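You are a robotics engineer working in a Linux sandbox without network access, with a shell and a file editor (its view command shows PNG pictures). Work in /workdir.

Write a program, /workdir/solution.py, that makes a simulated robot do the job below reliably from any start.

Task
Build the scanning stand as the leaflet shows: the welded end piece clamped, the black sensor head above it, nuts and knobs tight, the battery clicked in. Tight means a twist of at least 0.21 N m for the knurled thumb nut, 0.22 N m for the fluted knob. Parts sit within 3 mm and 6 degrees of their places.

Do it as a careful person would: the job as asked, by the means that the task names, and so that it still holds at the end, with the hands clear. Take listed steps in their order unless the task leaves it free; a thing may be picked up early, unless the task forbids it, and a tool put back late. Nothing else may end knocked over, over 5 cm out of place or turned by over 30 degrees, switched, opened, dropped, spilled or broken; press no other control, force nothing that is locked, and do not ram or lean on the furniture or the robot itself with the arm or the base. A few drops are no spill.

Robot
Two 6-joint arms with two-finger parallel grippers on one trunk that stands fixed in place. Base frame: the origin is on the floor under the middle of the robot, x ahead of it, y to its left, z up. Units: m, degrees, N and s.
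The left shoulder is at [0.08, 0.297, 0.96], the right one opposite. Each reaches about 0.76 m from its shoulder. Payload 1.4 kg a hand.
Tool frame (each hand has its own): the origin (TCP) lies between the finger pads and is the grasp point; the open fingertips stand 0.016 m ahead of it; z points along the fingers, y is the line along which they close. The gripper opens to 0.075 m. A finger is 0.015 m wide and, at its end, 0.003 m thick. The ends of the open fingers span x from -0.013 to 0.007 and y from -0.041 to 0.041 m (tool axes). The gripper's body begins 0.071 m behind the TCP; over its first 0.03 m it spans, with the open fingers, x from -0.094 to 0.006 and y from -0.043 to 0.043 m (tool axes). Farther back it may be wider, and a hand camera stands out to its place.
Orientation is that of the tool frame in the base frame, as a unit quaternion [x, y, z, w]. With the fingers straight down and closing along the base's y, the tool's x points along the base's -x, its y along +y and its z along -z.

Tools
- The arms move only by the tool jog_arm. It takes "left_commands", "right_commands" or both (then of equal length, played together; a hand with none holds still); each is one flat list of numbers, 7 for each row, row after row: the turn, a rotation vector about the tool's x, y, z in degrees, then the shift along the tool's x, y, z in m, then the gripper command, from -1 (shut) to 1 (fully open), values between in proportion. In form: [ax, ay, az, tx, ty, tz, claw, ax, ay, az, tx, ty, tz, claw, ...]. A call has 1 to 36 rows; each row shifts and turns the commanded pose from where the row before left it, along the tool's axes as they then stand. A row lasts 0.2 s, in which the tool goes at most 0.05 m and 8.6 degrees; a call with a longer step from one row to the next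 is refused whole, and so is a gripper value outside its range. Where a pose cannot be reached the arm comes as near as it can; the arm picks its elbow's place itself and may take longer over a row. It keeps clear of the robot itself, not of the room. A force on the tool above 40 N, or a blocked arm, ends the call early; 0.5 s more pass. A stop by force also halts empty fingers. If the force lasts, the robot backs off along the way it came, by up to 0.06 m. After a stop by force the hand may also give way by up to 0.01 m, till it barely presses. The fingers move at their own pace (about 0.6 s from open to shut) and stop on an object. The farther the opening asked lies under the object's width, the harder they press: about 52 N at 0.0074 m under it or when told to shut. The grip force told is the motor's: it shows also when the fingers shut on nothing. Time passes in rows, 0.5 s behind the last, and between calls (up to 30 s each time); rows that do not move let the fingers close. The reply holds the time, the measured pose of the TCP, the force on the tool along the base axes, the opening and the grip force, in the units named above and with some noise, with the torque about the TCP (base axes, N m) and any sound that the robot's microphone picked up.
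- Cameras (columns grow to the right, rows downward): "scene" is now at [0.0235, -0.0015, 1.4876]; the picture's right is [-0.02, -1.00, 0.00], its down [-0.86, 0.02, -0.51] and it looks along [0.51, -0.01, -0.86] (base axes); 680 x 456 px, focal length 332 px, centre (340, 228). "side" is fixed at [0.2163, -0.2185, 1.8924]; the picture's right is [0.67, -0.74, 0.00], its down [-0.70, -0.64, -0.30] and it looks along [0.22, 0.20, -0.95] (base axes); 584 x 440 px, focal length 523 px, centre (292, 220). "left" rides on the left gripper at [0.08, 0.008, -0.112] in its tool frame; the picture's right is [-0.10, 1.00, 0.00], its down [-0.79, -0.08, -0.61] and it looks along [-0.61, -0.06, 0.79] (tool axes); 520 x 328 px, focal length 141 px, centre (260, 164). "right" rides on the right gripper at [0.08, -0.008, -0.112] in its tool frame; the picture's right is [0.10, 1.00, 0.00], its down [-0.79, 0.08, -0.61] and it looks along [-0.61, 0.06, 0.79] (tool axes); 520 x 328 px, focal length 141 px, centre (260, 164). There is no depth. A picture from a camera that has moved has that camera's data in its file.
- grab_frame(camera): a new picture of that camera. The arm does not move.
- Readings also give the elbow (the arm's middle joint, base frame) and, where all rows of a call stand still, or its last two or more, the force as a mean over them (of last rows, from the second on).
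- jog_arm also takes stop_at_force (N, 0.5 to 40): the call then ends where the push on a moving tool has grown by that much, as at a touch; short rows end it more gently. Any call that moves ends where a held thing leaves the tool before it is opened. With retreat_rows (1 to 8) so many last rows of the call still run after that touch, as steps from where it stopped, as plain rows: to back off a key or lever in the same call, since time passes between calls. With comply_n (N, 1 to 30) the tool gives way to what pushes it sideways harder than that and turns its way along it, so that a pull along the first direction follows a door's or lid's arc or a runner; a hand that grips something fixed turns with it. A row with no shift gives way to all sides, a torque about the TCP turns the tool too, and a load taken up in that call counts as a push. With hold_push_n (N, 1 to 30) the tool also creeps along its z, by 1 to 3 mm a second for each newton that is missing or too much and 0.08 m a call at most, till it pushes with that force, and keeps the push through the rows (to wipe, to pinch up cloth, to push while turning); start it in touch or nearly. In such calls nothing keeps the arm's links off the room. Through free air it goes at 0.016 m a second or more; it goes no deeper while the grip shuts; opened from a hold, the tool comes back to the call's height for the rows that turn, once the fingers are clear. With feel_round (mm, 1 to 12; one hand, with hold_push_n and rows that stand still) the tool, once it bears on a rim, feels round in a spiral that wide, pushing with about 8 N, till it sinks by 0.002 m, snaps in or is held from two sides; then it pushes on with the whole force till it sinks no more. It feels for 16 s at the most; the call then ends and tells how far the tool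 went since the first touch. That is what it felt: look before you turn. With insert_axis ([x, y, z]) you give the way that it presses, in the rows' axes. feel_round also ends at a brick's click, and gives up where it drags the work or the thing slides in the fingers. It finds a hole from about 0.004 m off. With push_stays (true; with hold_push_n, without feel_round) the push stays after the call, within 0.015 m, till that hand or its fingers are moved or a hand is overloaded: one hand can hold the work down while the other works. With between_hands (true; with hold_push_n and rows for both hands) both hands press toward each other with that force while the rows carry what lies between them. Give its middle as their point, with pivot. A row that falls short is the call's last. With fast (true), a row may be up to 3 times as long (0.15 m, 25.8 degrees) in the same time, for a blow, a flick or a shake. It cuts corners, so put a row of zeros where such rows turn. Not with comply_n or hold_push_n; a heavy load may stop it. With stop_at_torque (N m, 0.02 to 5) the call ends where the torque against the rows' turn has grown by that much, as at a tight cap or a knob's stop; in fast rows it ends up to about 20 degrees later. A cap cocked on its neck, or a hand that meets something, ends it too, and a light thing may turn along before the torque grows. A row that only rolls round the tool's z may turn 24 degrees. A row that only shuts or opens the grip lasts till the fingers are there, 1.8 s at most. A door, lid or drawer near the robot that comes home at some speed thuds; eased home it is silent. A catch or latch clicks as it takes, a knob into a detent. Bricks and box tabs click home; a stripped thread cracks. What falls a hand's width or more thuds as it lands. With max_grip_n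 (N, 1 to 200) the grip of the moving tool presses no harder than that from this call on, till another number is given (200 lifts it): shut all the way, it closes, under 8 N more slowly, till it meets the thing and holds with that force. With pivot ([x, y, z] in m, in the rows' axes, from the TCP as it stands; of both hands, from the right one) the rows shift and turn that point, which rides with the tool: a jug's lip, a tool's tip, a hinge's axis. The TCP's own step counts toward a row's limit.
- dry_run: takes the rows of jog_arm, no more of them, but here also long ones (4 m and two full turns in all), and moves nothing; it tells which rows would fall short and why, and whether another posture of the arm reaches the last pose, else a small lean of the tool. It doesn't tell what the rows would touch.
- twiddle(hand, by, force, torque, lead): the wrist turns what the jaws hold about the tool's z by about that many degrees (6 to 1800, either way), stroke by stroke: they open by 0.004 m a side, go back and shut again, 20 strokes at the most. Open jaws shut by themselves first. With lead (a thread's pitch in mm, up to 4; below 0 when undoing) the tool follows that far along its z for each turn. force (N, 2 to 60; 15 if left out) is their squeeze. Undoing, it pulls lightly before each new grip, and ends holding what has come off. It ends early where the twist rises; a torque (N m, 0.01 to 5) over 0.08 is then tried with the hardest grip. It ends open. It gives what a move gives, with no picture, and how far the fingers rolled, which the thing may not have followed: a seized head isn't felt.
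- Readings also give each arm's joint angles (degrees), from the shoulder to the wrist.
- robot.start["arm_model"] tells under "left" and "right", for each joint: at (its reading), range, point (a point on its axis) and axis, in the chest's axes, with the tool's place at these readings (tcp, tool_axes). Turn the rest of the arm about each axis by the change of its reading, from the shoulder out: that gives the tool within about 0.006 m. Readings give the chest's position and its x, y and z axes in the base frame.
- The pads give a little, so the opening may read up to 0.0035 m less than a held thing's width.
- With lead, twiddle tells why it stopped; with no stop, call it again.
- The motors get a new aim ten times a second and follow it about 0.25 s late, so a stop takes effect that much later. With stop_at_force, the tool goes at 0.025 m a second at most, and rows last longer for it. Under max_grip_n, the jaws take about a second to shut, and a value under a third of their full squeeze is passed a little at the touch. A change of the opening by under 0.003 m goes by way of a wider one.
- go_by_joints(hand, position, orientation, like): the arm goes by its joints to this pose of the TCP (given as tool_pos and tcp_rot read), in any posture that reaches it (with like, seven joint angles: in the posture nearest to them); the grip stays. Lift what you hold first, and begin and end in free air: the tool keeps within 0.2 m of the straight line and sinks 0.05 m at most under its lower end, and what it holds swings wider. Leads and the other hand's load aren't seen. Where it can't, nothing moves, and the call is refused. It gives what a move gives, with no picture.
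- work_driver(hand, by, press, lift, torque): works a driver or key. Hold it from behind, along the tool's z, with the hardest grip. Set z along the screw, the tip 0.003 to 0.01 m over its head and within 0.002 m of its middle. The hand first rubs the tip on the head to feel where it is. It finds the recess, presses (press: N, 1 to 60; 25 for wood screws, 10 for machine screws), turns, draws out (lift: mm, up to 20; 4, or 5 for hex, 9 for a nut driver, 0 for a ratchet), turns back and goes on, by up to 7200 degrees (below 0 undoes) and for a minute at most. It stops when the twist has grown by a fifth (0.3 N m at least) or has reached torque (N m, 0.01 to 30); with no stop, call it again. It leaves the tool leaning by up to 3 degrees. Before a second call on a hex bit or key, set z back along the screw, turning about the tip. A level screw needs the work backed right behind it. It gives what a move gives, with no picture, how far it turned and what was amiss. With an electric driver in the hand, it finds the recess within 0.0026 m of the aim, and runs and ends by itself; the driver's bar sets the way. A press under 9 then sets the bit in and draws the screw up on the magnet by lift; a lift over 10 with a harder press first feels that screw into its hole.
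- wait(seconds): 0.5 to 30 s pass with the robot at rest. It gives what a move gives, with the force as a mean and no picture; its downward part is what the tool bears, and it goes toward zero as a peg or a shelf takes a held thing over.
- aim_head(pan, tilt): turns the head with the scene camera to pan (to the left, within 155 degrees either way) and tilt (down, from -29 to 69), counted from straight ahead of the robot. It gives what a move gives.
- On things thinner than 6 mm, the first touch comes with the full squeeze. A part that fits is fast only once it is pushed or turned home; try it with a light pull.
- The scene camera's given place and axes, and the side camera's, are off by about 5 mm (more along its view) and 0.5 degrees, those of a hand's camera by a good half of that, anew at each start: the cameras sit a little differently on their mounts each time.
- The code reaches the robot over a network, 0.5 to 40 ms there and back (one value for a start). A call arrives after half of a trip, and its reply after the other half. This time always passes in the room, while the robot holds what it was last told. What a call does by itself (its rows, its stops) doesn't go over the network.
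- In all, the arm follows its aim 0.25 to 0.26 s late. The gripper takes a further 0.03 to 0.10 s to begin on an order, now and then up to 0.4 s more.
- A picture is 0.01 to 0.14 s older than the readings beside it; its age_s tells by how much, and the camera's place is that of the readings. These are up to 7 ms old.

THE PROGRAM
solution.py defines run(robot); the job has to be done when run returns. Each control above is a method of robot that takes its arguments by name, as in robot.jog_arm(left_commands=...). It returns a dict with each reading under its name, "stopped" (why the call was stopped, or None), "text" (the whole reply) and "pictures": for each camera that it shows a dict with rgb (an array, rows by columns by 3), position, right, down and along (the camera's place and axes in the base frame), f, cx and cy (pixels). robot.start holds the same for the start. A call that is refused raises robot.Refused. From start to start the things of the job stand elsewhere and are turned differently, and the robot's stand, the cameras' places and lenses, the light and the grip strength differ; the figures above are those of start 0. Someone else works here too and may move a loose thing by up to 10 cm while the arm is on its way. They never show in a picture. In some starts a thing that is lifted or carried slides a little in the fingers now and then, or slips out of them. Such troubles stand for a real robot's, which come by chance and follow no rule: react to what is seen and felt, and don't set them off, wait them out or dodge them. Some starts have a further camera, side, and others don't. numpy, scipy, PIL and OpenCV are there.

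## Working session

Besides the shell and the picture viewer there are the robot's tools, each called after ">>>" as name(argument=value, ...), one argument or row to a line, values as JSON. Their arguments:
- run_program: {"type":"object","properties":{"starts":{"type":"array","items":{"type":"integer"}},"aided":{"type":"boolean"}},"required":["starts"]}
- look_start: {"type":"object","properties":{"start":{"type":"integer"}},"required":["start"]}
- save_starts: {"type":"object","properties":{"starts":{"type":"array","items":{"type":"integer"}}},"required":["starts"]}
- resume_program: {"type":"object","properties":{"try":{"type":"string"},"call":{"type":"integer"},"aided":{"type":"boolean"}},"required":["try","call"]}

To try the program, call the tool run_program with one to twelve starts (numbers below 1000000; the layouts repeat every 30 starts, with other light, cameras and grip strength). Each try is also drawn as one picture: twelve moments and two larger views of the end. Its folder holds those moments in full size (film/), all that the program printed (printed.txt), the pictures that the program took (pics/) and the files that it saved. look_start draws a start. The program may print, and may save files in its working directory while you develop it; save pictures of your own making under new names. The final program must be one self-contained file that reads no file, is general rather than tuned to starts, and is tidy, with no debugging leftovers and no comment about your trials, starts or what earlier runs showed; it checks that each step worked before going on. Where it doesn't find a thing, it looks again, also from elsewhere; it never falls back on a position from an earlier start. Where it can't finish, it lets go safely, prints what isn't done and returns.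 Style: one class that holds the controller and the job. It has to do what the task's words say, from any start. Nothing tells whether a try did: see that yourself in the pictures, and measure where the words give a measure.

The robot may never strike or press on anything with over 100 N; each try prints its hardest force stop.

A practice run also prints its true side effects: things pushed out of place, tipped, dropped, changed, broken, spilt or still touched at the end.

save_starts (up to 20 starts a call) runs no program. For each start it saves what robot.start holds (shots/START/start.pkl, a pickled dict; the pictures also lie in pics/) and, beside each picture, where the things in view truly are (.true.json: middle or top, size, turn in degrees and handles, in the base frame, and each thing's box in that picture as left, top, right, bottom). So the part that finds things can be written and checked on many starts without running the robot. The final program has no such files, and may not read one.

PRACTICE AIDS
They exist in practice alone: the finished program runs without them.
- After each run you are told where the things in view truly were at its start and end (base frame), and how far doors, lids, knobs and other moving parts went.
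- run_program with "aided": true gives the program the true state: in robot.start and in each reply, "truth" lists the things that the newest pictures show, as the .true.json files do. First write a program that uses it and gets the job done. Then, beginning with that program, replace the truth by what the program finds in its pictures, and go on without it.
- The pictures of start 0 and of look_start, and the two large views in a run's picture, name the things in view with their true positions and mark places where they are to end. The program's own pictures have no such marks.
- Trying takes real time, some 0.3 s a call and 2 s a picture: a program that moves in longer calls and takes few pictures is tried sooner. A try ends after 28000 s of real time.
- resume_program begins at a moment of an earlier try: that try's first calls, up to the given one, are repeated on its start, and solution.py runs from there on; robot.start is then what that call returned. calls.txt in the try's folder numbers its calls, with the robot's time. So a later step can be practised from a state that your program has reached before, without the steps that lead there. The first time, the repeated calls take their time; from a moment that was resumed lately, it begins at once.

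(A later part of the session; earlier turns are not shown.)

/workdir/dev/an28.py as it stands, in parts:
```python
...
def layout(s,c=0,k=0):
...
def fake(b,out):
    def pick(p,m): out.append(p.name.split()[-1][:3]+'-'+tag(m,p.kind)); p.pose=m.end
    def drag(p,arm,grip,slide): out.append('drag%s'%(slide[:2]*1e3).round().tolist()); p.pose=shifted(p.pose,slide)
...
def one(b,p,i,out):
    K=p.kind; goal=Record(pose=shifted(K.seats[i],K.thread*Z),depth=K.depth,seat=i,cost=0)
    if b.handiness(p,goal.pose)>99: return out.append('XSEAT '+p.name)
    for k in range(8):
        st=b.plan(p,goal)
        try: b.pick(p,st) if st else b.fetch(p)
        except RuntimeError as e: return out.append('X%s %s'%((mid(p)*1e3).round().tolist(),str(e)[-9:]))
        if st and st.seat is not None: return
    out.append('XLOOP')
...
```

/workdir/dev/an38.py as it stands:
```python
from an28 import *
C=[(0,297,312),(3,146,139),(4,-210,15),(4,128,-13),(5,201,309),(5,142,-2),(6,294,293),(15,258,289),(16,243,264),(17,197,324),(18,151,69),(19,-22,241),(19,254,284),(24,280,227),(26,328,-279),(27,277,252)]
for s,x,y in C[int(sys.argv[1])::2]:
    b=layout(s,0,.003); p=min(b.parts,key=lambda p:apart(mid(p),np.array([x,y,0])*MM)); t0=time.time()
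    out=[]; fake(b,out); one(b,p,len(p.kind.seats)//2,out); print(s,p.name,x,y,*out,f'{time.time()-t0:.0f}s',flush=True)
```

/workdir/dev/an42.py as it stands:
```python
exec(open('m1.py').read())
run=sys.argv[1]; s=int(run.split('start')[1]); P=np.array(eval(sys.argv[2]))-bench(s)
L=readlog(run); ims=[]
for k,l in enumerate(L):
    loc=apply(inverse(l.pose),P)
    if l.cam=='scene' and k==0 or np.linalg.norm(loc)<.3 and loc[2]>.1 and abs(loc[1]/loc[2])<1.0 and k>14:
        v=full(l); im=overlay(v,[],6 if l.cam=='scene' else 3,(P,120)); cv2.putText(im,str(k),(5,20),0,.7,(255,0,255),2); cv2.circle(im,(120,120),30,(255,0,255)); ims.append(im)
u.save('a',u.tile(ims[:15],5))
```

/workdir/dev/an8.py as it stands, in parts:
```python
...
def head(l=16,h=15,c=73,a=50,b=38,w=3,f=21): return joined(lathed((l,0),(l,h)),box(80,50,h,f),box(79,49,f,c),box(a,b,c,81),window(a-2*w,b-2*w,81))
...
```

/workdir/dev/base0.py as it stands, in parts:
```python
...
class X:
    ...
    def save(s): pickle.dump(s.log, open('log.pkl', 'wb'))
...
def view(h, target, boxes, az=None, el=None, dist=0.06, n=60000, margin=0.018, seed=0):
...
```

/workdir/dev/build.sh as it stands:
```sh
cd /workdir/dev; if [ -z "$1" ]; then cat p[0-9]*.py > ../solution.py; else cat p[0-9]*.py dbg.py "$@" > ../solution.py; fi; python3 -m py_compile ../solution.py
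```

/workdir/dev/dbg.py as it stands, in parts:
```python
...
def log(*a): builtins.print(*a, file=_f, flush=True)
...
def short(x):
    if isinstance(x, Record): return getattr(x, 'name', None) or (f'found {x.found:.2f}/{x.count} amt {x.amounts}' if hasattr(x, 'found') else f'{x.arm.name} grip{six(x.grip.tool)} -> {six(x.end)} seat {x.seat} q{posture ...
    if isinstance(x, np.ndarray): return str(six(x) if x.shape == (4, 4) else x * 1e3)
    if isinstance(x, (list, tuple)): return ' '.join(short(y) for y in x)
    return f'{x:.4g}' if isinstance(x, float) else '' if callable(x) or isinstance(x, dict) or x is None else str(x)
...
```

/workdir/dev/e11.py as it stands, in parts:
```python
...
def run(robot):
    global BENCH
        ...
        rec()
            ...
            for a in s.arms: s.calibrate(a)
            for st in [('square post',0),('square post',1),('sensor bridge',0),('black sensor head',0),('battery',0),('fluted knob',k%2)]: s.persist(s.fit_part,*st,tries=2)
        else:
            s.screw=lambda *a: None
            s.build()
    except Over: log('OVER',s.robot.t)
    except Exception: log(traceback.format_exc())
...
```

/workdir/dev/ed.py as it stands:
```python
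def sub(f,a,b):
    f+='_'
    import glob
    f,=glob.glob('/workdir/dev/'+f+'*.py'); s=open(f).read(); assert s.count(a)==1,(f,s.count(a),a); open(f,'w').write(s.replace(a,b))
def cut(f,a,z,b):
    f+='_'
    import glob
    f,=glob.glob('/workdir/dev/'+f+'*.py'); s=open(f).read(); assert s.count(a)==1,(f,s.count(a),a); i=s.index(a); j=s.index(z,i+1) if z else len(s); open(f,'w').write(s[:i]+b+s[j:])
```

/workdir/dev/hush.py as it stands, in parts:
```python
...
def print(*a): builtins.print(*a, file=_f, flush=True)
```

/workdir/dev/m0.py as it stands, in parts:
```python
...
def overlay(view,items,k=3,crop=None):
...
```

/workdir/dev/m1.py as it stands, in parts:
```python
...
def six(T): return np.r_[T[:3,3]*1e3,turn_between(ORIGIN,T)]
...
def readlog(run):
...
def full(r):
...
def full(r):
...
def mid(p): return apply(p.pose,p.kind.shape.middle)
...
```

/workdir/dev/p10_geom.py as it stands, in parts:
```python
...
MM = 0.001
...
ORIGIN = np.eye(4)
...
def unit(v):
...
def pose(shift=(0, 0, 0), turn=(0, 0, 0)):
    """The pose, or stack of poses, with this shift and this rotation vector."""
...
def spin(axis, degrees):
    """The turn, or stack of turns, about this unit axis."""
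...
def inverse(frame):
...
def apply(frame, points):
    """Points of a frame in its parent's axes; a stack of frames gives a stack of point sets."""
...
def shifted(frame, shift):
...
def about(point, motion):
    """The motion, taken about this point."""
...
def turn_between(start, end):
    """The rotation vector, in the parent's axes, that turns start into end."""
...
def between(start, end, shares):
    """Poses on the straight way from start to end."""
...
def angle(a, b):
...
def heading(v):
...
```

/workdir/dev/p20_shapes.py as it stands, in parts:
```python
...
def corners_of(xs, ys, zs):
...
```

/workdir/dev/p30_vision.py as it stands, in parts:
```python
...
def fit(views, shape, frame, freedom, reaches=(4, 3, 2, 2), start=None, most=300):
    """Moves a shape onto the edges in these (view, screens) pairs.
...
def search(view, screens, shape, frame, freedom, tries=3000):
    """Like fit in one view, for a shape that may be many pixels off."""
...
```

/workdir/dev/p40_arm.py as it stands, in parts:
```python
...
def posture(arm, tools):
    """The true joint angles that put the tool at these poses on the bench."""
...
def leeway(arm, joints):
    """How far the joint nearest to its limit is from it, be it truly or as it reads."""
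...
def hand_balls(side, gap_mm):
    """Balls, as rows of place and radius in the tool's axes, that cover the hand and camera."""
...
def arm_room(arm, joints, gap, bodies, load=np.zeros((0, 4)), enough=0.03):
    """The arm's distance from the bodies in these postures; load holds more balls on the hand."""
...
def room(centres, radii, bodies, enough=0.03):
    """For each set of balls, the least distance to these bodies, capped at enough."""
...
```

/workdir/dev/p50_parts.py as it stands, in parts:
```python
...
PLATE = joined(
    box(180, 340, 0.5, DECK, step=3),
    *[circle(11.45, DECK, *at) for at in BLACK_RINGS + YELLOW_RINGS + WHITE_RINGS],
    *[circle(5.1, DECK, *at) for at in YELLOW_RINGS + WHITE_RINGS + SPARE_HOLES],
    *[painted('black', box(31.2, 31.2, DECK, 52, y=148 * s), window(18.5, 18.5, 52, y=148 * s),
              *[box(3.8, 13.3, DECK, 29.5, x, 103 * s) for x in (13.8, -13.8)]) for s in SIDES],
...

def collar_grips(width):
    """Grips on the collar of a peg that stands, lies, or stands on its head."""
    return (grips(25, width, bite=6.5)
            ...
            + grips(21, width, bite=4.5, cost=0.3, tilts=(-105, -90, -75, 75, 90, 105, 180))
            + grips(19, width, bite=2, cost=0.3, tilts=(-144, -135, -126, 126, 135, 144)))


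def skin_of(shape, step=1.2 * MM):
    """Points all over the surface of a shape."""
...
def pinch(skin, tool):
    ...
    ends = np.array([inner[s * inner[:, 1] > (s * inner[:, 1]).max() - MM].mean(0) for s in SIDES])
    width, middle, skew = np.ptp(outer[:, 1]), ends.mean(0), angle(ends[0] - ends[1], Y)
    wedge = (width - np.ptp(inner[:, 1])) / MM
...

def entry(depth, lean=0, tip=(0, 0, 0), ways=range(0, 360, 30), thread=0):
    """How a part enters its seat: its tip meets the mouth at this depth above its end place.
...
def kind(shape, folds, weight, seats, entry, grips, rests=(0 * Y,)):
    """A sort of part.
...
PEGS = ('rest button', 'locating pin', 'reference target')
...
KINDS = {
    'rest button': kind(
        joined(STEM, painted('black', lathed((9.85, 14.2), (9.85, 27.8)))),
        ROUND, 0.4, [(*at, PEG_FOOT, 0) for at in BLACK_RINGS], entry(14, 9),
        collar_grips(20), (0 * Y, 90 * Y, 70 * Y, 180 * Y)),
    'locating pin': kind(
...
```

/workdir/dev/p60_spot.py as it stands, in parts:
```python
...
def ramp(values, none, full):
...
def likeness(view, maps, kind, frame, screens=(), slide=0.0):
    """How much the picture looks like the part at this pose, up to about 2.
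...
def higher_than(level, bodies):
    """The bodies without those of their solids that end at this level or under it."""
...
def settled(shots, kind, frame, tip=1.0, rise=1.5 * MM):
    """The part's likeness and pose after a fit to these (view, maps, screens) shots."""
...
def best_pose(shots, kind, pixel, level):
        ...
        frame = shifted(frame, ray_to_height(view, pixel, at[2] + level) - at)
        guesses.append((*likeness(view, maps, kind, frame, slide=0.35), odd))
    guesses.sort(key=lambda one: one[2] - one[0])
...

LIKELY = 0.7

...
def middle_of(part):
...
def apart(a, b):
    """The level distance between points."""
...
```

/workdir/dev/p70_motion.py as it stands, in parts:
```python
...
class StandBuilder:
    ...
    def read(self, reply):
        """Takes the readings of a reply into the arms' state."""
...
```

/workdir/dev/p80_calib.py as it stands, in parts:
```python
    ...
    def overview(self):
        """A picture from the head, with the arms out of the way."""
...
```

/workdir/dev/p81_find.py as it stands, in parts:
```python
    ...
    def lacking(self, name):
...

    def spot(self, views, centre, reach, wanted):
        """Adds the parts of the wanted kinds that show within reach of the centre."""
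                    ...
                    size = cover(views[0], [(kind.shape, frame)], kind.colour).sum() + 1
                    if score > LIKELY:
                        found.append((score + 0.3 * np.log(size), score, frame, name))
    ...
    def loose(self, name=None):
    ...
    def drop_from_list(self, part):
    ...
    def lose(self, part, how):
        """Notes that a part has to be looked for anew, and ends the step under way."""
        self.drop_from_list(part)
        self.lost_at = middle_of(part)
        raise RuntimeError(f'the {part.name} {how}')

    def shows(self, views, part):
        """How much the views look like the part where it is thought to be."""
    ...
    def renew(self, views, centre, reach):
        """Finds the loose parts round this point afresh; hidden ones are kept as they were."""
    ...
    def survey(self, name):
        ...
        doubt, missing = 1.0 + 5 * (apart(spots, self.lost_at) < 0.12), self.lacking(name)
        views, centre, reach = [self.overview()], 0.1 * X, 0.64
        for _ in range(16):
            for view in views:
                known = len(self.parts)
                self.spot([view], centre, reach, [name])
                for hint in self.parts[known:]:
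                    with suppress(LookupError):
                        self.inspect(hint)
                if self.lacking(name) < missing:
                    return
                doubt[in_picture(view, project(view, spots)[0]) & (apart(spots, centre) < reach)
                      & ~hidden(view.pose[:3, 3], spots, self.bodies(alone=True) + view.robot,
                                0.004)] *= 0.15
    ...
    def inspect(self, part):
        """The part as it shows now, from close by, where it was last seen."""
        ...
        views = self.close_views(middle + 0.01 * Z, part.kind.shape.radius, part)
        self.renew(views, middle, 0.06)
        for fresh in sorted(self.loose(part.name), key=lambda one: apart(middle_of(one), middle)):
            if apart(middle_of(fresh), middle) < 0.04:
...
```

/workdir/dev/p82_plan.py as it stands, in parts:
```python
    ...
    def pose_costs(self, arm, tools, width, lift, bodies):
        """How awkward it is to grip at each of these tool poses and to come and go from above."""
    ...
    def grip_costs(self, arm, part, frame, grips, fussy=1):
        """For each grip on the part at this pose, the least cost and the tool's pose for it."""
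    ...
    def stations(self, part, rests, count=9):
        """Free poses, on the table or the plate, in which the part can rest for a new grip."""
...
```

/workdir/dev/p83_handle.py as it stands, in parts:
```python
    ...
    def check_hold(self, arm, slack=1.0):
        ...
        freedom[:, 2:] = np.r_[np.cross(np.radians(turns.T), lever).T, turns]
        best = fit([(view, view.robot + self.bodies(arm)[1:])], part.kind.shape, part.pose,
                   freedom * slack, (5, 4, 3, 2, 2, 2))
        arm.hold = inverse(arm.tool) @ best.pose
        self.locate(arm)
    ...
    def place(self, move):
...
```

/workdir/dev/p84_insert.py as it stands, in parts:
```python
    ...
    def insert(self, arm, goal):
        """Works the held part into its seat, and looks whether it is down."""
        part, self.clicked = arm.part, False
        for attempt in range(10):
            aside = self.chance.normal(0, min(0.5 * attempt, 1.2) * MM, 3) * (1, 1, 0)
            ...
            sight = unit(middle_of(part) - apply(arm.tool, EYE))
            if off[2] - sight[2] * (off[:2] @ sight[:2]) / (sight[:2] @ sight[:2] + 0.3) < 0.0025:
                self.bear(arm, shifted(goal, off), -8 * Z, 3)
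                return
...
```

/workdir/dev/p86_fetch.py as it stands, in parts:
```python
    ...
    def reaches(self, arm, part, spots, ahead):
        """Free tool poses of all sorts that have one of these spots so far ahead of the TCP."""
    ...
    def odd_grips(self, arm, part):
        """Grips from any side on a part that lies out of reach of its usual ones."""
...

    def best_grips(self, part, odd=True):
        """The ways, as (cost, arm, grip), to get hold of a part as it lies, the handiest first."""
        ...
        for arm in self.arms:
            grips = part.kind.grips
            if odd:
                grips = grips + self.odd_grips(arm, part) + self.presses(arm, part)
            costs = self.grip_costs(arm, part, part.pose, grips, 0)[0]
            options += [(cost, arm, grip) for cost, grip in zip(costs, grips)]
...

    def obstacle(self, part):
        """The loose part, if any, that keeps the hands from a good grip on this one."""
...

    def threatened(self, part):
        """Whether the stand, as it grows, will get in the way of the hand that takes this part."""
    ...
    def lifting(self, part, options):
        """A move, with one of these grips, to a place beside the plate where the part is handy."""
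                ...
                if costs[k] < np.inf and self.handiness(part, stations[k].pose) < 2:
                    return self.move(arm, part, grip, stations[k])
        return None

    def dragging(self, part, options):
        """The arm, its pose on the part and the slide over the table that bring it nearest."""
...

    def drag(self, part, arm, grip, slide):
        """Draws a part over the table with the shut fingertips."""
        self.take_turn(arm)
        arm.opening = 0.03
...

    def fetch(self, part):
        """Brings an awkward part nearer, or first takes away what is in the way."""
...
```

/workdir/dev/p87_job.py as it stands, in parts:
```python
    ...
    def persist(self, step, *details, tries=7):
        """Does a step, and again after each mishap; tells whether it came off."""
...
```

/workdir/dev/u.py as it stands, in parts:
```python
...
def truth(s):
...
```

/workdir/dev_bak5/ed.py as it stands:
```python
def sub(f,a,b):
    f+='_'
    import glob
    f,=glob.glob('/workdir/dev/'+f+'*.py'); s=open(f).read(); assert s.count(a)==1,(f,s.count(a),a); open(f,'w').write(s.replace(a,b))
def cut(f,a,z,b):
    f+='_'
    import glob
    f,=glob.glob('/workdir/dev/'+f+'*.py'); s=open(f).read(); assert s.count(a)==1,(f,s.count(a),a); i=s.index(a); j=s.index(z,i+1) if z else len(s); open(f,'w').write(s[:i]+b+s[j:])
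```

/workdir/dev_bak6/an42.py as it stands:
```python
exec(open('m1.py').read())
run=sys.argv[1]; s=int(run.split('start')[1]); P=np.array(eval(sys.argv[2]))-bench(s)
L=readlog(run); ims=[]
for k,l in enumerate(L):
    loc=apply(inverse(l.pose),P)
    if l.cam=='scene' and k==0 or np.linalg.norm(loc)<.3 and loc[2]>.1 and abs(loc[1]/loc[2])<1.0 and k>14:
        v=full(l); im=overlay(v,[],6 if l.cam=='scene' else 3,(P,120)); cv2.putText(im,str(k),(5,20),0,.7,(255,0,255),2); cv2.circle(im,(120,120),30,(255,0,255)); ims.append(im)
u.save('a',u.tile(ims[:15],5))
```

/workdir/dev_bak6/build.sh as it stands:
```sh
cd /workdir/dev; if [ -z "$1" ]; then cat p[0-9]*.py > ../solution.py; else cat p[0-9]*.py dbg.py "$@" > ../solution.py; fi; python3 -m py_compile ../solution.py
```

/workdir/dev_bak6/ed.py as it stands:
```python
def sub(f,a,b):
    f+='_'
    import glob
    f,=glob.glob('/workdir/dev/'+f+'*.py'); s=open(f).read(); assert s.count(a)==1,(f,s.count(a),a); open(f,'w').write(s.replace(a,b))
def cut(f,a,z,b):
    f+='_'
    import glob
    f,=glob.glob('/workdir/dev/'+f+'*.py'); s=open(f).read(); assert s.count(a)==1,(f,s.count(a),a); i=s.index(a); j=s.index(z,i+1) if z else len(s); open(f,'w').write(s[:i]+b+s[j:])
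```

View /workdir/v/a.png

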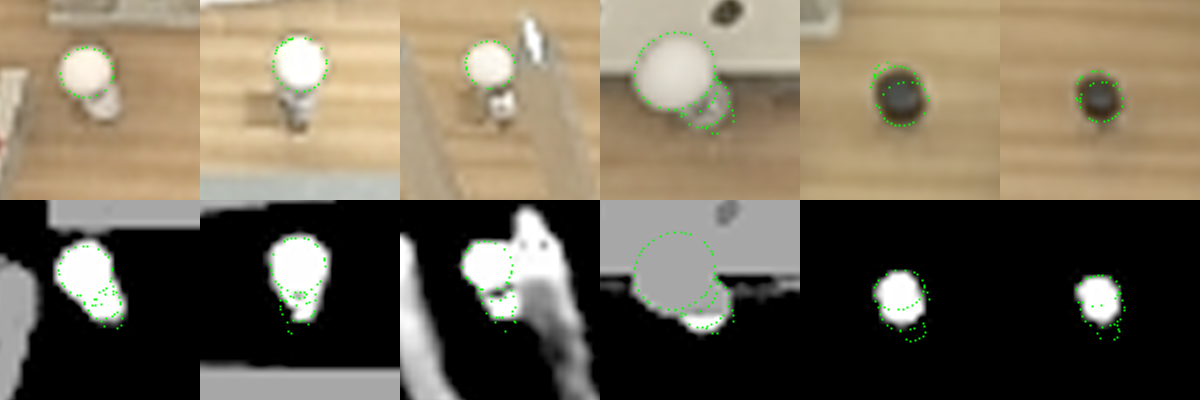

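```bash
cd /workdir/dev && cat > /tmp/e.py <<'E'
from ed import *
cut('p60',"        guesses.append((*likeness(view, maps, kind, frame, slide=0.35), odd))","LIKELY = 0.7",'''        endwise = abs(unit(view.pose[:3, 3] - frame[:3, 3]) @ frame[:3, 2])
        doubt = odd * (2 / len(shots) + 2 * ramp(endwise, 0.7, 0.9) / len(shots) ** 2)
        guesses.append((*likeness(view, maps, kind, frame, slide=0.35), doubt))
    guesses.sort(key=lambda one: one[2] - one[0])
    rise, fits = 10 * MM if kind.shape.radius > 0.1 else 1.5 * MM, []
    for score, frame, doubt in guesses[:4 * len(shots)]:
        if score >= guesses[0][0] - 0.5:
            frame = likeness(view, maps, kind, frame, slide=0.15)[1]
            score, frame = settled(shots, kind, frame, rise=rise)
            sunk = room(apply(frame, kind.shape.marks), 0, [(PLATE, ORIGIN)]) < -0.004
            fits.append((score - 0.15 * (level > 0) - 0.5 * sunk, frame, doubt))
    return (max(score - 0.2 * (doubt > 0) for score, _, doubt in fits),
            max(fits, key=lambda one: one[0] - one[2])[1])


''')
sub('p81',"    def spot(self, views, centre, reach, wanted):","    def spot(self, views, centre, reach, wanted, least=LIKELY):")
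sub('p81',"if score > LIKELY:","if score > least:")
cut('p81',"                known = len(self.parts)\n","                if self.lacking(name) < missing:","""                known = len(self.parts)
                self.spot([view], centre, reach, [name], least=0.25)
                for hint in self.parts[known:]:
                    self.drop_from_list(hint)
                    if all(apart(middle_of(hint), one) > 0.025 for one in followed):
                        followed.append(middle_of(hint))
                        with suppress(LookupError):
                            self.inspect(hint)
""")
sub('p81',"        views, centre, reach = [self.overview()], 0.1 * X, 0.64\n","        views, centre, reach, followed = [self.overview()], 0.1 * X, 0.64, []\n")
sub('p81',"""        self.renew(views, middle, 0.06)
        for fresh""","""        self.drop_from_list(part)
        self.renew(views, middle, 0.06)
        if self.lacking(part.name):
            self.spot(views[::-1], middle, 0.05, [part.name], least=0.5)
        for fresh""")
# slide in the fingers
cut('p83',"        best = fit([(view, view.robot + self.bodies(arm)[1:])], part.kind.shape, part.pose,\n                   freedom * slack","        arm.hold = inverse(arm.tool) @ best.pose","""        down, fits = unit(axes[:, 1] * axes[2, 1] - Z), []
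        for slide, swing in [(0, 0), *corners_of((0, 2.5, 5, 8, 12), (0, -6, 6), (0,))[1:, :2]]:
            start = about(apply(part.pose, arm.grip.point),
                          pose(slide * MM * down, swing * axes[:, 1])) @ part.pose
            one = fit([(view, view.robot + self.bodies(arm)[1:])], part.kind.shape, start,
                      freedom * slack, (5, 4, 3, 2, 2, 2))
            fits.append((one.found - 0.03 * slack * one.amounts @ one.amounts
                         - 0.05 * (bool(slide) + bool(swing)), one))
            if fits[0][0] > 0.72:
                break
        best = max(fits, key=lambda one: one[0])[1]
""")
sub('p84',"for attempt in range(10):","for attempt in range(6):")
sub('p84',"""            if off[2] - sight[2] * (off[:2] @ sight[:2]) / (sight[:2] @ sight[:2] + 0.3) < 0.0025:
""","""            height = off[2] - sight[2] * (off[:2] @ sight[:2]) / (sight[:2] @ sight[:2] + 0.3)
            if height < max(0.0025, min(attempt, 2) * part.kind.depth / 4):
""")
# only aligned pinches
cut('p50',"    width, middle, skew = ","def entry(",'''    width, middle, span = np.ptp(outer[:, 1]), ends.mean(0), np.ptp(inner[:, 1])
    rocked = np.ptp(inner @ unit(Y + 0.14 * np.array([X, -X, Z, -Z])).T, axis=0).min()
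    if not 0.01 < width < min(0.062, span + 1.5 * MM) or rocked < span - 0.8 * MM:
        return None
    return Record(width=width, cost=1 + (width - rocked) / MM + abs(middle[2] - 0.005) / 0.01,
                  point=apply(tool, middle), tool=tool @ pose(middle[1] * Y))


''')
sub('p50',"cost=1 + (width - rocked) / MM + abs","cost=1.3 + (width - span) / MM + abs")
sub('p50',"or rocked < span - 0.8 * MM:\n        return None","or rocked < span - 0.8 * MM:\n        return None\n    if angle(ends[0] - ends[1], Y) > 25:\n        return None")
# fetching
cut('p86',"    def obstacle(self, part):","    def threatened","")
sub('p86',"""    def best_grips(self, part, odd=True):""","""    def best_grips(self, part):""")
sub('p86',"""            grips = part.kind.grips
            if odd:
                grips = grips + self.odd_grips(arm, part) + self.presses(arm, part)
""","""            grips = part.kind.grips + self.odd_grips(arm, part) + self.presses(arm, part)
""")
sub('p86',"""                    return self.move(arm, part, grip, stations[k])
""","""                    return Record(**vars(self.move(arm, part, grip, stations[k])), cost=cost)
""")
cut('p86',"    def dragging(self, part, options):","    def drag(self",'''    def remoteness(self, part):
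        """A grid of slides, and how far round the racks the part has still to go after each."""
        grid = corners_of(np.arange(-0.39, 0.07, 0.013), np.arange(-0.26, 0.27, 0.013), (0,))
        spare = room(apply(pose(grid) @ part.pose, part.kind.shape.marks), 0,
                     higher_than(0, self.fixtures))
        steps = apart(grid[:, None], grid)
        costs = steps * (steps < 0.03) * (1 + 8 * ramp(spare, 0.03, 0) ** 3)
        reach = np.min([apart(grid + middle_of(part), arm.foot[:3, 3]) for arm in self.arms], 0)
        return grid, dijkstra(costs, indices=np.flatnonzero(reach < 0.43), min_only=True)

    def dragging(self, part, options):
        """The slide over the table, under one of these presses, that brings the part nearest."""
        lengths, choices = np.arange(0, 0.125, 0.008), [Record(cost=np.inf)]
        grid, remoteness = self.remoteness(part)
        presses = [one for one in options if not one[2].width and one[0] < np.inf][:6]
        for cost, arm, grip in presses:
            bodies, tool = self.bodies(arm, part, alone=True), part.pose @ grip.tool
            for turn in heading(arm.foot[:3, 3] - middle_of(part)) + np.arange(-105, 106, 15):
                slides = np.outer(lengths, spin(Z, turn)[:3, 0])
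                spare = room(apply(pose(slides) @ part.pose, part.kind.shape.marks), 0,
                             higher_than(0, bodies))
                free = (spare > min(spare[0], 0.012) - MM) & np.isfinite(
                    self.pose_costs(arm, pose(slides) @ tool, 0, 0.02, bodies))
                left = remoteness[apart(slides[:, None], grid).argmin(1)]
                gains = (left[0] - left) * np.cumprod(free)
                if gains.max() > 0.015:
                    choices.append(Record(arm=arm, grip=grip, start=part.pose,
                                          end=shifted(part.pose, slides[gains.argmax()]),
                                          cost=cost + 3 - 40 * gains.max()))
        return min(choices, key=lambda one: one.cost)

''')
sub('p86','''    def drag(self, part, arm, grip, slide):
        """Draws a part over the table with the shut fingertips."""
''','''    def drag(self, part, move):
        """Draws a part over the table with the shut fingertips."""
        arm, grip, slide = move.arm, move.grip, (move.end - move.start)[:3, 3]
''')
cut('p86',"    def fetch(self, part):",None,'''    def way_nearer(self, part):
        options = self.best_grips(part)
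        return (options[0][2].width and self.lifting(part, options)
                or self.dragging(part, options))

    def obstacle(self, part, cost):
        """The loose part, if any, without which this one could be fetched at a much lower cost."""
        parts, others = self.parts, [one for one in self.loose() if one is not part]
        self.parts = [one for one in parts if one.seat is not None]
        move = self.way_nearer(part)
        self.parts = parts
        if not move.cost < cost - 2 or not others:
            return None
        frames = between(move.start, move.end, np.linspace(0, not move.grip.width, 8))
        joints = posture(move.arm, frames @ move.grip.tool)
        load = np.insert(apply(inverse(move.grip.tool), part.kind.shape.marks), 3, 0.007, 1)
        rooms = [(arm_room(move.arm, joints, move.grip.width + 0.01, [(one.kind.shape, one.pose)],
                           load).clip(0, None) + np.arange(8) * 0.1 * MM).min() for one in others]
        return others[np.argmin(rooms)] if min(rooms) < 0.008 else None

    def fetch(self, part, depth=2):
        """Brings an awkward part nearer, or first takes away what is in the way."""
        move = self.way_nearer(part)
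        if depth and (obstacle := self.obstacle(part, move.cost)):
            self.fetch(self.inspect(obstacle), depth - 1)
        elif move.cost == np.inf:
            raise RuntimeError(f'no hand can get at the {part.name}')
        elif move.grip.width:
            self.pick(part, move)
            self.place(move)
        else:
            self.drag(part, move)

''')
E
PYTHONPATH=. python3 /tmp/e.py && sh build.sh && sed -i 's/    def drag(p,arm,grip,slide): out.append(.*$/    def drag(p,m): out.append("drag%s"%((m.end-m.start)[:2,3]*1e3).round().tolist()); p.pose=m.end/' an28.py && sed -i 's/(4,128,-13),/(4,189,353),/; s/for k in range(8):/for k in range(12):/' an38.py an28.py && OMP_NUM_THREADS=1 python3 an48.py && (OMP_NUM_THREADS=1 timeout 500 python3 an38.py 0 > /tmp/o0 2>&1 & OMP_NUM_THREADS=1 timeout 500 python3 an38.py 1 > /tmp/o1 2>&1; wait; cat /tmp/o0 /tmp/o1 | sort -n)
```

```text
027_start0 lack [target] miss [target[-174, 289]] false []
027_start10 lack [nut] miss [nut[167, 314]] false []
027_start12 lack [target, knob] miss [button[55, 276], target[-121, 99]] false [button[205, -354]]
027_start15 lack [pin] miss [pin[62, 271]] false []
027_start19 lack [pin] miss [pin[163, 248]] false []
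027_start21 lack [button] miss [button[168, 194]] false []
027_start24 lack [pin] miss [pin[183, 392]] false []
027_start3 lack [button] miss [button[146, 139]] false []
027_start4 lack [clamp] miss [clamp[191, 360]] false []
027_start9 lack [target] miss [target[123, 144]] false []
010_start26 lack [button, pin] miss [button[240, 394], pin[-52, 381], pin[58, 306]] false []
022_start8 lack [pin] miss [pin[160, 375]] false []
0 strap clamp 297 312 pos-l pos-l drag[-63.0, 61.0] nut-l drag[-87.0, 70.0] cla-l cla-l 82s
4 rest button -210 15 but-l but-l 15s
5 strap clamp 201 309 pos-l drag[-25.0, -101.0] cla-l<c2.0 roll32 b45> cla-l cla-l 45s
6 rest button 294 293 pos-l pos-l but-l<c2.3 roll41 b25> but-r 74s
16 rest button 243 264 tar-l but-l 28s
18 knurled thumb nut 151 69 drag[-11.0, 111.0] nut-l 26s
19 knurled thumb nut 254 284 pos-l pin-l pos-l drag[-85.0, -60.0] nut-l 101s
26 black sensor head 328 -279 X[328.0, -279.0, 40.0] nsor head 8s
```

```bash
cd /workdir/dev && tail -3 /tmp/o1; cat > /tmp/e.py <<'E'
from ed import *
cut('p50',"    rocked = np.ptp(inner","    return Record(width=width","""    if not 0.01 < width < min(0.062, span + 1.5 * MM) or angle(ends[0] - ends[1], Y) > 25:
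        return None
    near = points[np.linalg.norm((points - middle)[:, ::2], axis=1) < 0.012]
    rocked = unit(Y + np.array([lean * axis for lean in (0.14, 0.4) for axis in (X, -X, Z, -Z)]))
    if np.ptp(near @ rocked.T, axis=0).min() < np.ptp(near[:, 1]) - 0.8 * MM:
        return None
""")
E
PYTHONPATH=. python3 /tmp/e.py; cat > an38.py <<'E'
from an28 import *
C=[(4,189,353),(5,201,309),(5,142,-2),(6,294,293),(15,258,289),(17,197,324),(19,-22,241),(24,280,227),(27,277,252),(3,146,139)]
def go(c):
    s,x,y=c; b=layout(s,0,.003); p=min(b.parts,key=lambda p:apart(mid(p),np.array([x,y,0])*MM)); t0=time.time()
    out=[]; fake(b,out); one(b,p,len(p.kind.seats)//2,out); print(s,p.name,x,y,*out,f'{time.time()-t0:.0f}s',flush=True)
from multiprocessing import Pool
Pool(2).map(go,[c for c in C if len(sys.argv)<2 or str(c[0]) in sys.argv],1)
E
OMP_NUM_THREADS=1 timeout 560 python3 an38.py
```

```text
4 strap clamp 189 353 drag[-59.0, 104.0] drag[-99.0, 68.0] cla-l 23s
5 strap clamp 201 309 pos-l drag[-25.0, -101.0] pos-l cla-l cla-l 42s
5 knurled thumb nut 142 -2 nut-l<c1.9 roll-0 b40> nut-l 29s
6 rest button 294 293 pos-l pos-l drag[-94.0, 75.0] but-l 67s
15 knurled thumb nut 258 289 pos-l pos-l drag[-5.0, 88.0] drag[-85.0, 60.0] nut-l 79s
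17 knurled thumb nut 197 324 pos-l pos-l nut-l 54s
24 rest button 280 227 but-l<c2.1 roll1 b33> but-r 18s
19 rest button -22 241 pos-l X[-22.0, 241.0, 14.0] st button 82s
27 knurled thumb nut 277 252 pos-l drag[-101.0, -65.0] nut-l 50s
```

```bash
cd /workdir/dev && cat > /tmp/e.py <<'E'
from ed import *
sub('p50',"""            + grips(19, width, bite=2, cost=0.3, tilts=(-144, -135, -126, 126, 135, 144)))
""","""            + grips(6, 10, bite=2, cost=0.5, tilts=(-135, -126, -120, 120, 126, 135)))
""")
sub('p50','"""Grips on the collar of a peg that stands, lies, or stands on its head."""','"""Grips on a peg that stands, lies, or stands on its head."""')
import re
f='p50_parts.py'; s=open(f).read(); open(f,'w').write(s.replace('collar_grips','peg_grips'))
E
PYTHONPATH=. python3 /tmp/e.py; cat > an49.py <<'E'
from an28 import *
import an28
def tag(st,K):
    return st.arm.name[0]+f'w{st.grip.width*1e3:.0f}>{angle(st.end[:3,2],Z):.0f}@{(st.end[:3,3]*1e3).round().astype(int).tolist()}'
an28.tag=tag
def go(s):
    b=layout(s,0,.003)
    for p in b.parts:
        if p.name in PEGS and p.pose[2,2]<.9:
            t0=time.time(); out=[p.name,round(angle(p.pose[:3,2],Z)),(mid(p)*1e3).round()]; fake(b,out); b.fetch=lambda p:(_ for _ in ()).throw(RuntimeError('fetch')); one(b,p,0,out); print(s,*out,f'{time.time()-t0:.0f}s',flush=True)
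from multiprocessing import Pool
print([(round(g.width*1e3),round(turn_between(ORIGIN,g.tool)[1])) for g in KINDS['rest button'].grips if g.cost>0])
Pool(2).map(go,[3,4,19,20,21,10,23,12,24,33,34,49,50,51,40,53],1)
E
OMP_NUM_THREADS=1 timeout 560 python3 an49.py
```

```text
[(20, -126), (20, -135), (20, -144), (20, 144), (20, 135), (20, 126), (20, -75), (20, -90), (20, -105), (20, 105), (20, 90), (20, 75), (20, 0), (10, -45), (10, -54), (10, -60), (10, 60), (10, 54), (10, 45)]
4 rest button 180 [-210.00   15.00   14.00] but-lw10>90@[-72, -87, 32] but-lw20>0@[27, -50, 8] 15s
19 rest button 89 [-113.00  128.00   10.00] X[-113.0, 128.0, 10.0] fetch 18s
3 rest button 180 [ 146.00  139.00   14.00] but-lw10>90@[-65, 104, 32] but-rw20>0@[-65, -75, 22] but-rw20>0@[27, -50, 8] 36s
20 rest button 90 [-114.00  140.00   10.00] X[-114.0, 140.0, 10.0] fetch 14s
21 rest button 70 [-91.00 202.00   9.00] but-rw20>0@[27, -50, 8] 1s
19 rest button 180 [-22.00 241.00  14.00] but-lw10>90@[55, 74, 32] but-rw20>0@[-65, -75, 22] but-rw20>0@[27, -50, 8] 29s
10 locating pin 90 [-35.00 244.00   8.00] pin-lw16>90@[-47, 80, 30] pin-rw16>0@[-27, -50, 8] 16s
12 reference target 44 [-121.00   99.00   23.00] tar-lw24>0@[62, -100, 8] 0s
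23 locating pin 90 [ -4.00 211.00   8.00] pin-lw16>90@[-47, -65, 30] pin-lw16>0@[-27, -50, 8] 16s
24 reference target 82 [   0.00  205.00   10.00] tar-lw24>81@[-51, 99, 27] tar-lw24>0@[62, -100, 8] 14s
34 rest button 180 [-210.00   15.00   14.00] but-lw10>90@[-72, -87, 32] but-lw20>0@[27, -50, 8] 14s
49 rest button 89 [-113.00  128.00   10.00] X[-113.0, 128.0, 10.0] fetch 14s
33 rest button 180 [ 146.00  139.00   14.00] but-lw10>90@[-65, 104, 32] but-rw20>0@[-65, -75, 22] but-rw20>0@[27, -50, 8] 33s
49 rest button 180 [-22.00 241.00  14.00] X[-22.0, 241.0, 14.0] fetch 15s
51 rest button 70 [-91.00 202.00   9.00] but-rw20>0@[27, -50, 8] 1s
50 rest button 90 [-114.00  140.00   10.00] X[-114.0, 140.0, 10.0] fetch 14s
40 locating pin 90 [-35.00 244.00   8.00] pin-lw16>90@[-47, 80, 30] pin-rw16>0@[-27, -50, 8] 14s
53 locating pin 90 [ -4.00 211.00   8.00] pin-lw16>90@[-47, -65, 30] pin-lw16>0@[-27, -50, 8] 16s
```

```bash
cd /workdir/dev && grep "measured\|pick n\|RAISED\|fetch" ../runs/027_start19/out.txt | cut -c1-190 | head; rm -f ../v/*; OMP_NUM_THREADS=1 python3 an42.py 027_start19 "[.369,.028,.75]"; python3 - <<'E'
import cv2
a=cv2.imread('/workdir/v/a.png'); cv2.imwrite('/workdir/v/a.png',a[:240])
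E
```

```text
(no output)
```

View /workdir/v/a.png

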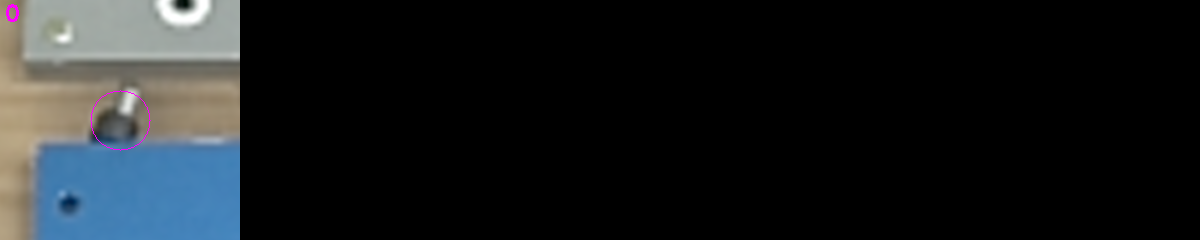

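```bash
cd /workdir/dev && cat > /tmp/e.py <<'E'
from ed import *
sub('p50',"""            + grips(6, 10, bite=2, cost=0.5, tilts=(-135, -126, -120, 120, 126, 135)))
""","""            + grips(6, 10, bite=2, cost=0.5, tilts=(-135, -126, -120, 120, 126, 135))
            + grips(15, width, bite=4.5, cost=1, tilts=(-105, -90, 90, 105)))
""")
E
PYTHONPATH=. python3 /tmp/e.py; cat > an50.py <<'E'
from an28 import *
import an28
def tag(st,K):
    return st.arm.name[0]+f'w{st.grip.width*1e3:.0f}z{st.grip.point[2]*1e3:.0f}>{angle(st.end[:3,2],Z):.0f}@{(st.end[:3,3]*1e3).round().astype(int).tolist()}'
an28.tag=tag
def go(a):
    s,at,yaw=a; b=layout(s,0,.003); p=min(b.parts,key=lambda p:apart(mid(p),np.array([*at,0])*MM)); K=p.kind
    if yaw is not None: p.pose=pose(mid(p),yaw*Z)@spin(Y,90)@pose(-K.shape.middle)
    ok=[(a.name[0],round(g.point[2]*1e3),round(turn_between(ORIGIN,g.tool)[1]),round(c,1)) for a in b.arms for g,c in zip(K.grips,b.grip_costs(a,p,p.pose,K.grips,.5)[0].tolist()) if c<99]
    t0=time.time(); out=[p.pose[:3,2].copy()]; fake(b,out); b.fetch=lambda p:(_ for _ in ()).throw(RuntimeError('fetch')); one(b,p,0,out); print(s,*out,f'{time.time()-t0:.0f}s',str(ok).replace(' ','')[:200],flush=True)
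from multiprocessing import Pool
Pool(2).map(go,[(19,(-113,128),None),(19,(-113,128),165),(49,(-113,128),165),(49,(-22,241),None)],1)
E
OMP_NUM_THREADS=1 timeout 560 python3 an50.py
```

```text
19 [-0.97  0.26  0.00] X[-113.0, 128.0, 10.0] fetch 14s []
19 [ 0.34  0.94  0.02] X[-113.0, 128.0, 10.0] fetch 15s []
49 [-0.97  0.26  0.00] X[-113.0, 128.0, 10.0] fetch 10s []
49 [-0.00  0.00 -1.00] but-lw10z6>90@[43, 68, 32] but-rw10z6>90@[-65, -89, 32] but-rw20z25>0@[27, -50, 8] 29s [('l',21,0,0.6),('l',6,-45,1.4),('l',6,-54,2.2),('r',6,-45,1.4)]
```

```bash
cd /workdir/dev && cat > an51.py <<'E'
from an28 import *
b=layout(19,0,.003); p=min(b.parts,key=lambda p:apart(mid(p),np.array([-113,128,0])*MM)); K=p.kind
p.pose=pose(mid(p),165*Z)@spin(Y,90)@pose(-K.shape.middle)
for w,z in ((20,21),(20,18),(20,15),(10,6),(10,4)):
  for bite in (2,):
    out=[]
    for t in (-120,-105,-90,-75,75,90,105,120):
        g=grips(z,w,bite=bite,tilts=(t,))[0]; T=p.pose@K.twins@g.tool; best=-99
        for a in b.arms:
            q=posture(a,T); r=np.where(leeway(a,q)>0,arm_room(a,q,g.width+.01,b.bodies(a,p,True)),-.099); best=max(best,r.max()*1e3)
        own=room(apply(g.tool,hand_balls(0,w+8)[:,:3]),hand_balls(0,w+8)[:,3],[(K.shape,ORIGIN)])
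        out.append(f'{t}:{best:.1f}'+'x'*int(own<=0))
    print(w,z,bite,*out)
out=[]; fake(b,out); one(b,p,0,out); print(*out)
E
OMP_NUM_THREADS=1 timeout 560 python3 an51.py
```

```text
20 21 2 -120:-16.0 -105:-2.7 -90:-3.9 -75:-3.5 75:-6.9 90:-4.7 105:-19.8 120:-99.0
20 18 2 -120:-19.0 -105:-1.0 -90:-1.0 -75:-1.7 75:-6.9 90:-3.5 105:-20.6 120:-99.0
20 15 2 -120:-22.0 -105:-3.6 -90:0.8 -75:-0.7 75:-5.1 90:-0.8 105:-20.6 120:-99.0
10 6 2 -120:-20.2 -105:-5.0 -90:-1.3 -75:3.0x 75:-3.4x 90:2.3x 105:-20.6 120:-99.0
10 4 2 -120:-20.2 -105:-6.9 -90:-1.9 -75:1.7 75:-2.8x 90:1.6 105:-19.7 120:-99.0
but-r<c2.0 roll5 b74> but-r but-r
```

```bash
cd /workdir/dev && cat > /tmp/e.py <<'E'
from ed import *
sub('p50',"grips(15, width, bite=4.5, cost=1, tilts=(-105, -90, 90, 105)))","grips(4, 10, bite=2, cost=1, tilts=(-90, -75, 75, 90)))")
E
PYTHONPATH=. python3 /tmp/e.py; cat > an52.py <<'E'
from an28 import *
b=layout(26,0,.003); p=b.loose('black sensor head')[0]; print(six(p.pose),six(b.fixtures[3][1]),b.arms[1].foot[:3,3]); a=b.arms[1]
skin=apply(p.pose,skin_of(p.kind.shape)); T=b.reaches(a,p,skin,.012); print(len(T))
loc=apply(inverse(p.pose),apply(T,.012*Z))*1e3; print(loc.min(0),loc.max(0))
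own=arm_room(a,posture(a,T),.075,[(p.kind.shape,p.pose)]); print((own>0).sum())
rad=apart(apply(T,.016*Z),a.foot[:3,3]); print(np.sort(rad)[-5:],apart(mid(p),a.foot[:3,3]))
L=readlog('010_start26'); v=full(L[0]); u.save('a',overlay(v,[],2,(np.array([.15,-.2,0]),250)))
for s in range(30):
    for t in u.truth(s):
        if 'head' in t['name'] or 'piece' in t['name'] or 'knob' in t['name'] or 'batt' in t['name']:
            r=min(np.hypot(t['centre'][0]-.08,t['centre'][1]-y) for y in (.297,-.297))
            if r>.56: print(s,t['name'][-5:],round(r,2),t['yaw'],end='; ')
E
rm -f ../v/*; OMP_NUM_THREADS=1 python3 an52.py
```

```text
[ 328.00 -279.00    0.00    0.00    0.00  135.00] [204.00  24.00   0.00   2.09  29.95  -7.82] [-0.42 -0.20  0.22]
475
[-25.50 -20.70  18.10] [ 39.75  24.65  80.15]
98
[ 0.77  0.77  0.77  0.77  0.77] 0.754149189484415
2  head 0.58 -141.0; 3  head 0.64 104.0; 5 piece 0.63 -68.0; 7  head 0.59 -111.0; 11  head 0.6 115.0; 13  head 0.62 -175.0; 16  head 0.72 32.0; 17  head 0.68 -99.0; 26  head 0.73 135.0; 28 piece 0.62 72.0; 29  head 0.62 -147.0; 
```

View /workdir/v/a.png

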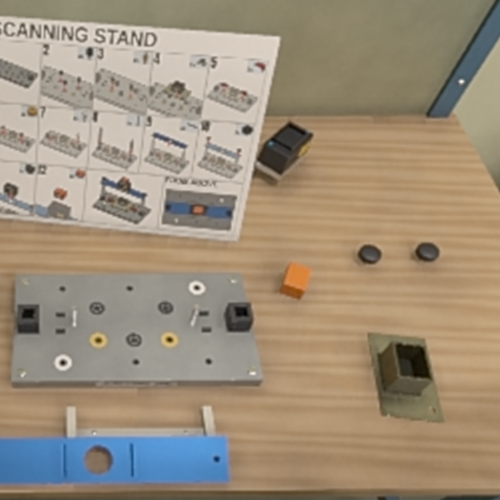

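```bash
cd /workdir/dev && python3 - <<'E'
s=open('e11.py').read()
a=s.index("            for st in [("); b=s.index("        else:")
s=s[:a]+"""            for st in [('square post',0),('square post',1),('sensor bridge',0),('fluted knob',0),('fluted knob',1),('black sensor head',0),('battery',0)]:
                if not s.persist(s.fit_part,*st,tries=3): break
"""+s[b:]
s=s.replace("            s.screw=lambda *a: None\n","").replace("CAP=600","CAP=1100").replace("    except Over:","        log('END',s.robot.t)\n    except Over:")
open('e11.py','w').write(s)
s=open('dbg.py').read()
s=s.replace("seat {x.seat} q{posture","seat {getattr(x,\"seat\",0)} c{getattr(x,\"cost\",0):.1f} q{posture")
open('dbg.py','w').write(s)
E
sh build.sh ids.py e11.py && cat > st.py <<'E'
import sys,glob,re
for f in sorted(sum([glob.glob(f'/workdir/runs/{r}*/out.txt') for r in sys.argv[1:]],[]),key=lambda f:(f.split('_')[0],int(re.search(r'start(\d+)',f)[1]))):
    out=[];last=None;t=0;hooks=0
    for l in open(f):
        m=re.search(r' n\d+ t(\d+)',l)
        if m: t=m[1]
        m=re.match(r'fit_part n\d+ t(\d+) (.*)',l)
        if m and m[2]!=last: last=m[2]; w=last.split(); out.append(f'{w[-2][:3]}{w[-1]}@{m[1]}')
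        if re.match(r'\s*insert n',l): hooks=0
        if re.match(r'\s*hook n',l):
            hooks+=1
            if hooks>1: out.append('+')
        m=re.match(r'\s*(survey|fetch|drag|put_down|let_go) n',l)
        if m: out.append(m[1][:4].upper())
        m=re.match(r'\s*RAISED (\w+) (\w+)\((.*)\)',l)
        if m: out.append(f'<{t} {m[1]}: {m[3][1:60].replace("the ","")}>')
        if l.startswith(('OVER','END','Traceback')): out.append(l.strip())
        m=re.search(r'!! n(\d+) (.*?) \| (.*)',l)
        if m and ('leant' in l or 'heard' in l or 'stop' in m[2]): out.append(f'!{(m[3] if m[2]=="None" else m[2])[:34]}')
    print(f.split('/')[3],' '.join(out))
E
```

```text
(no output)
```

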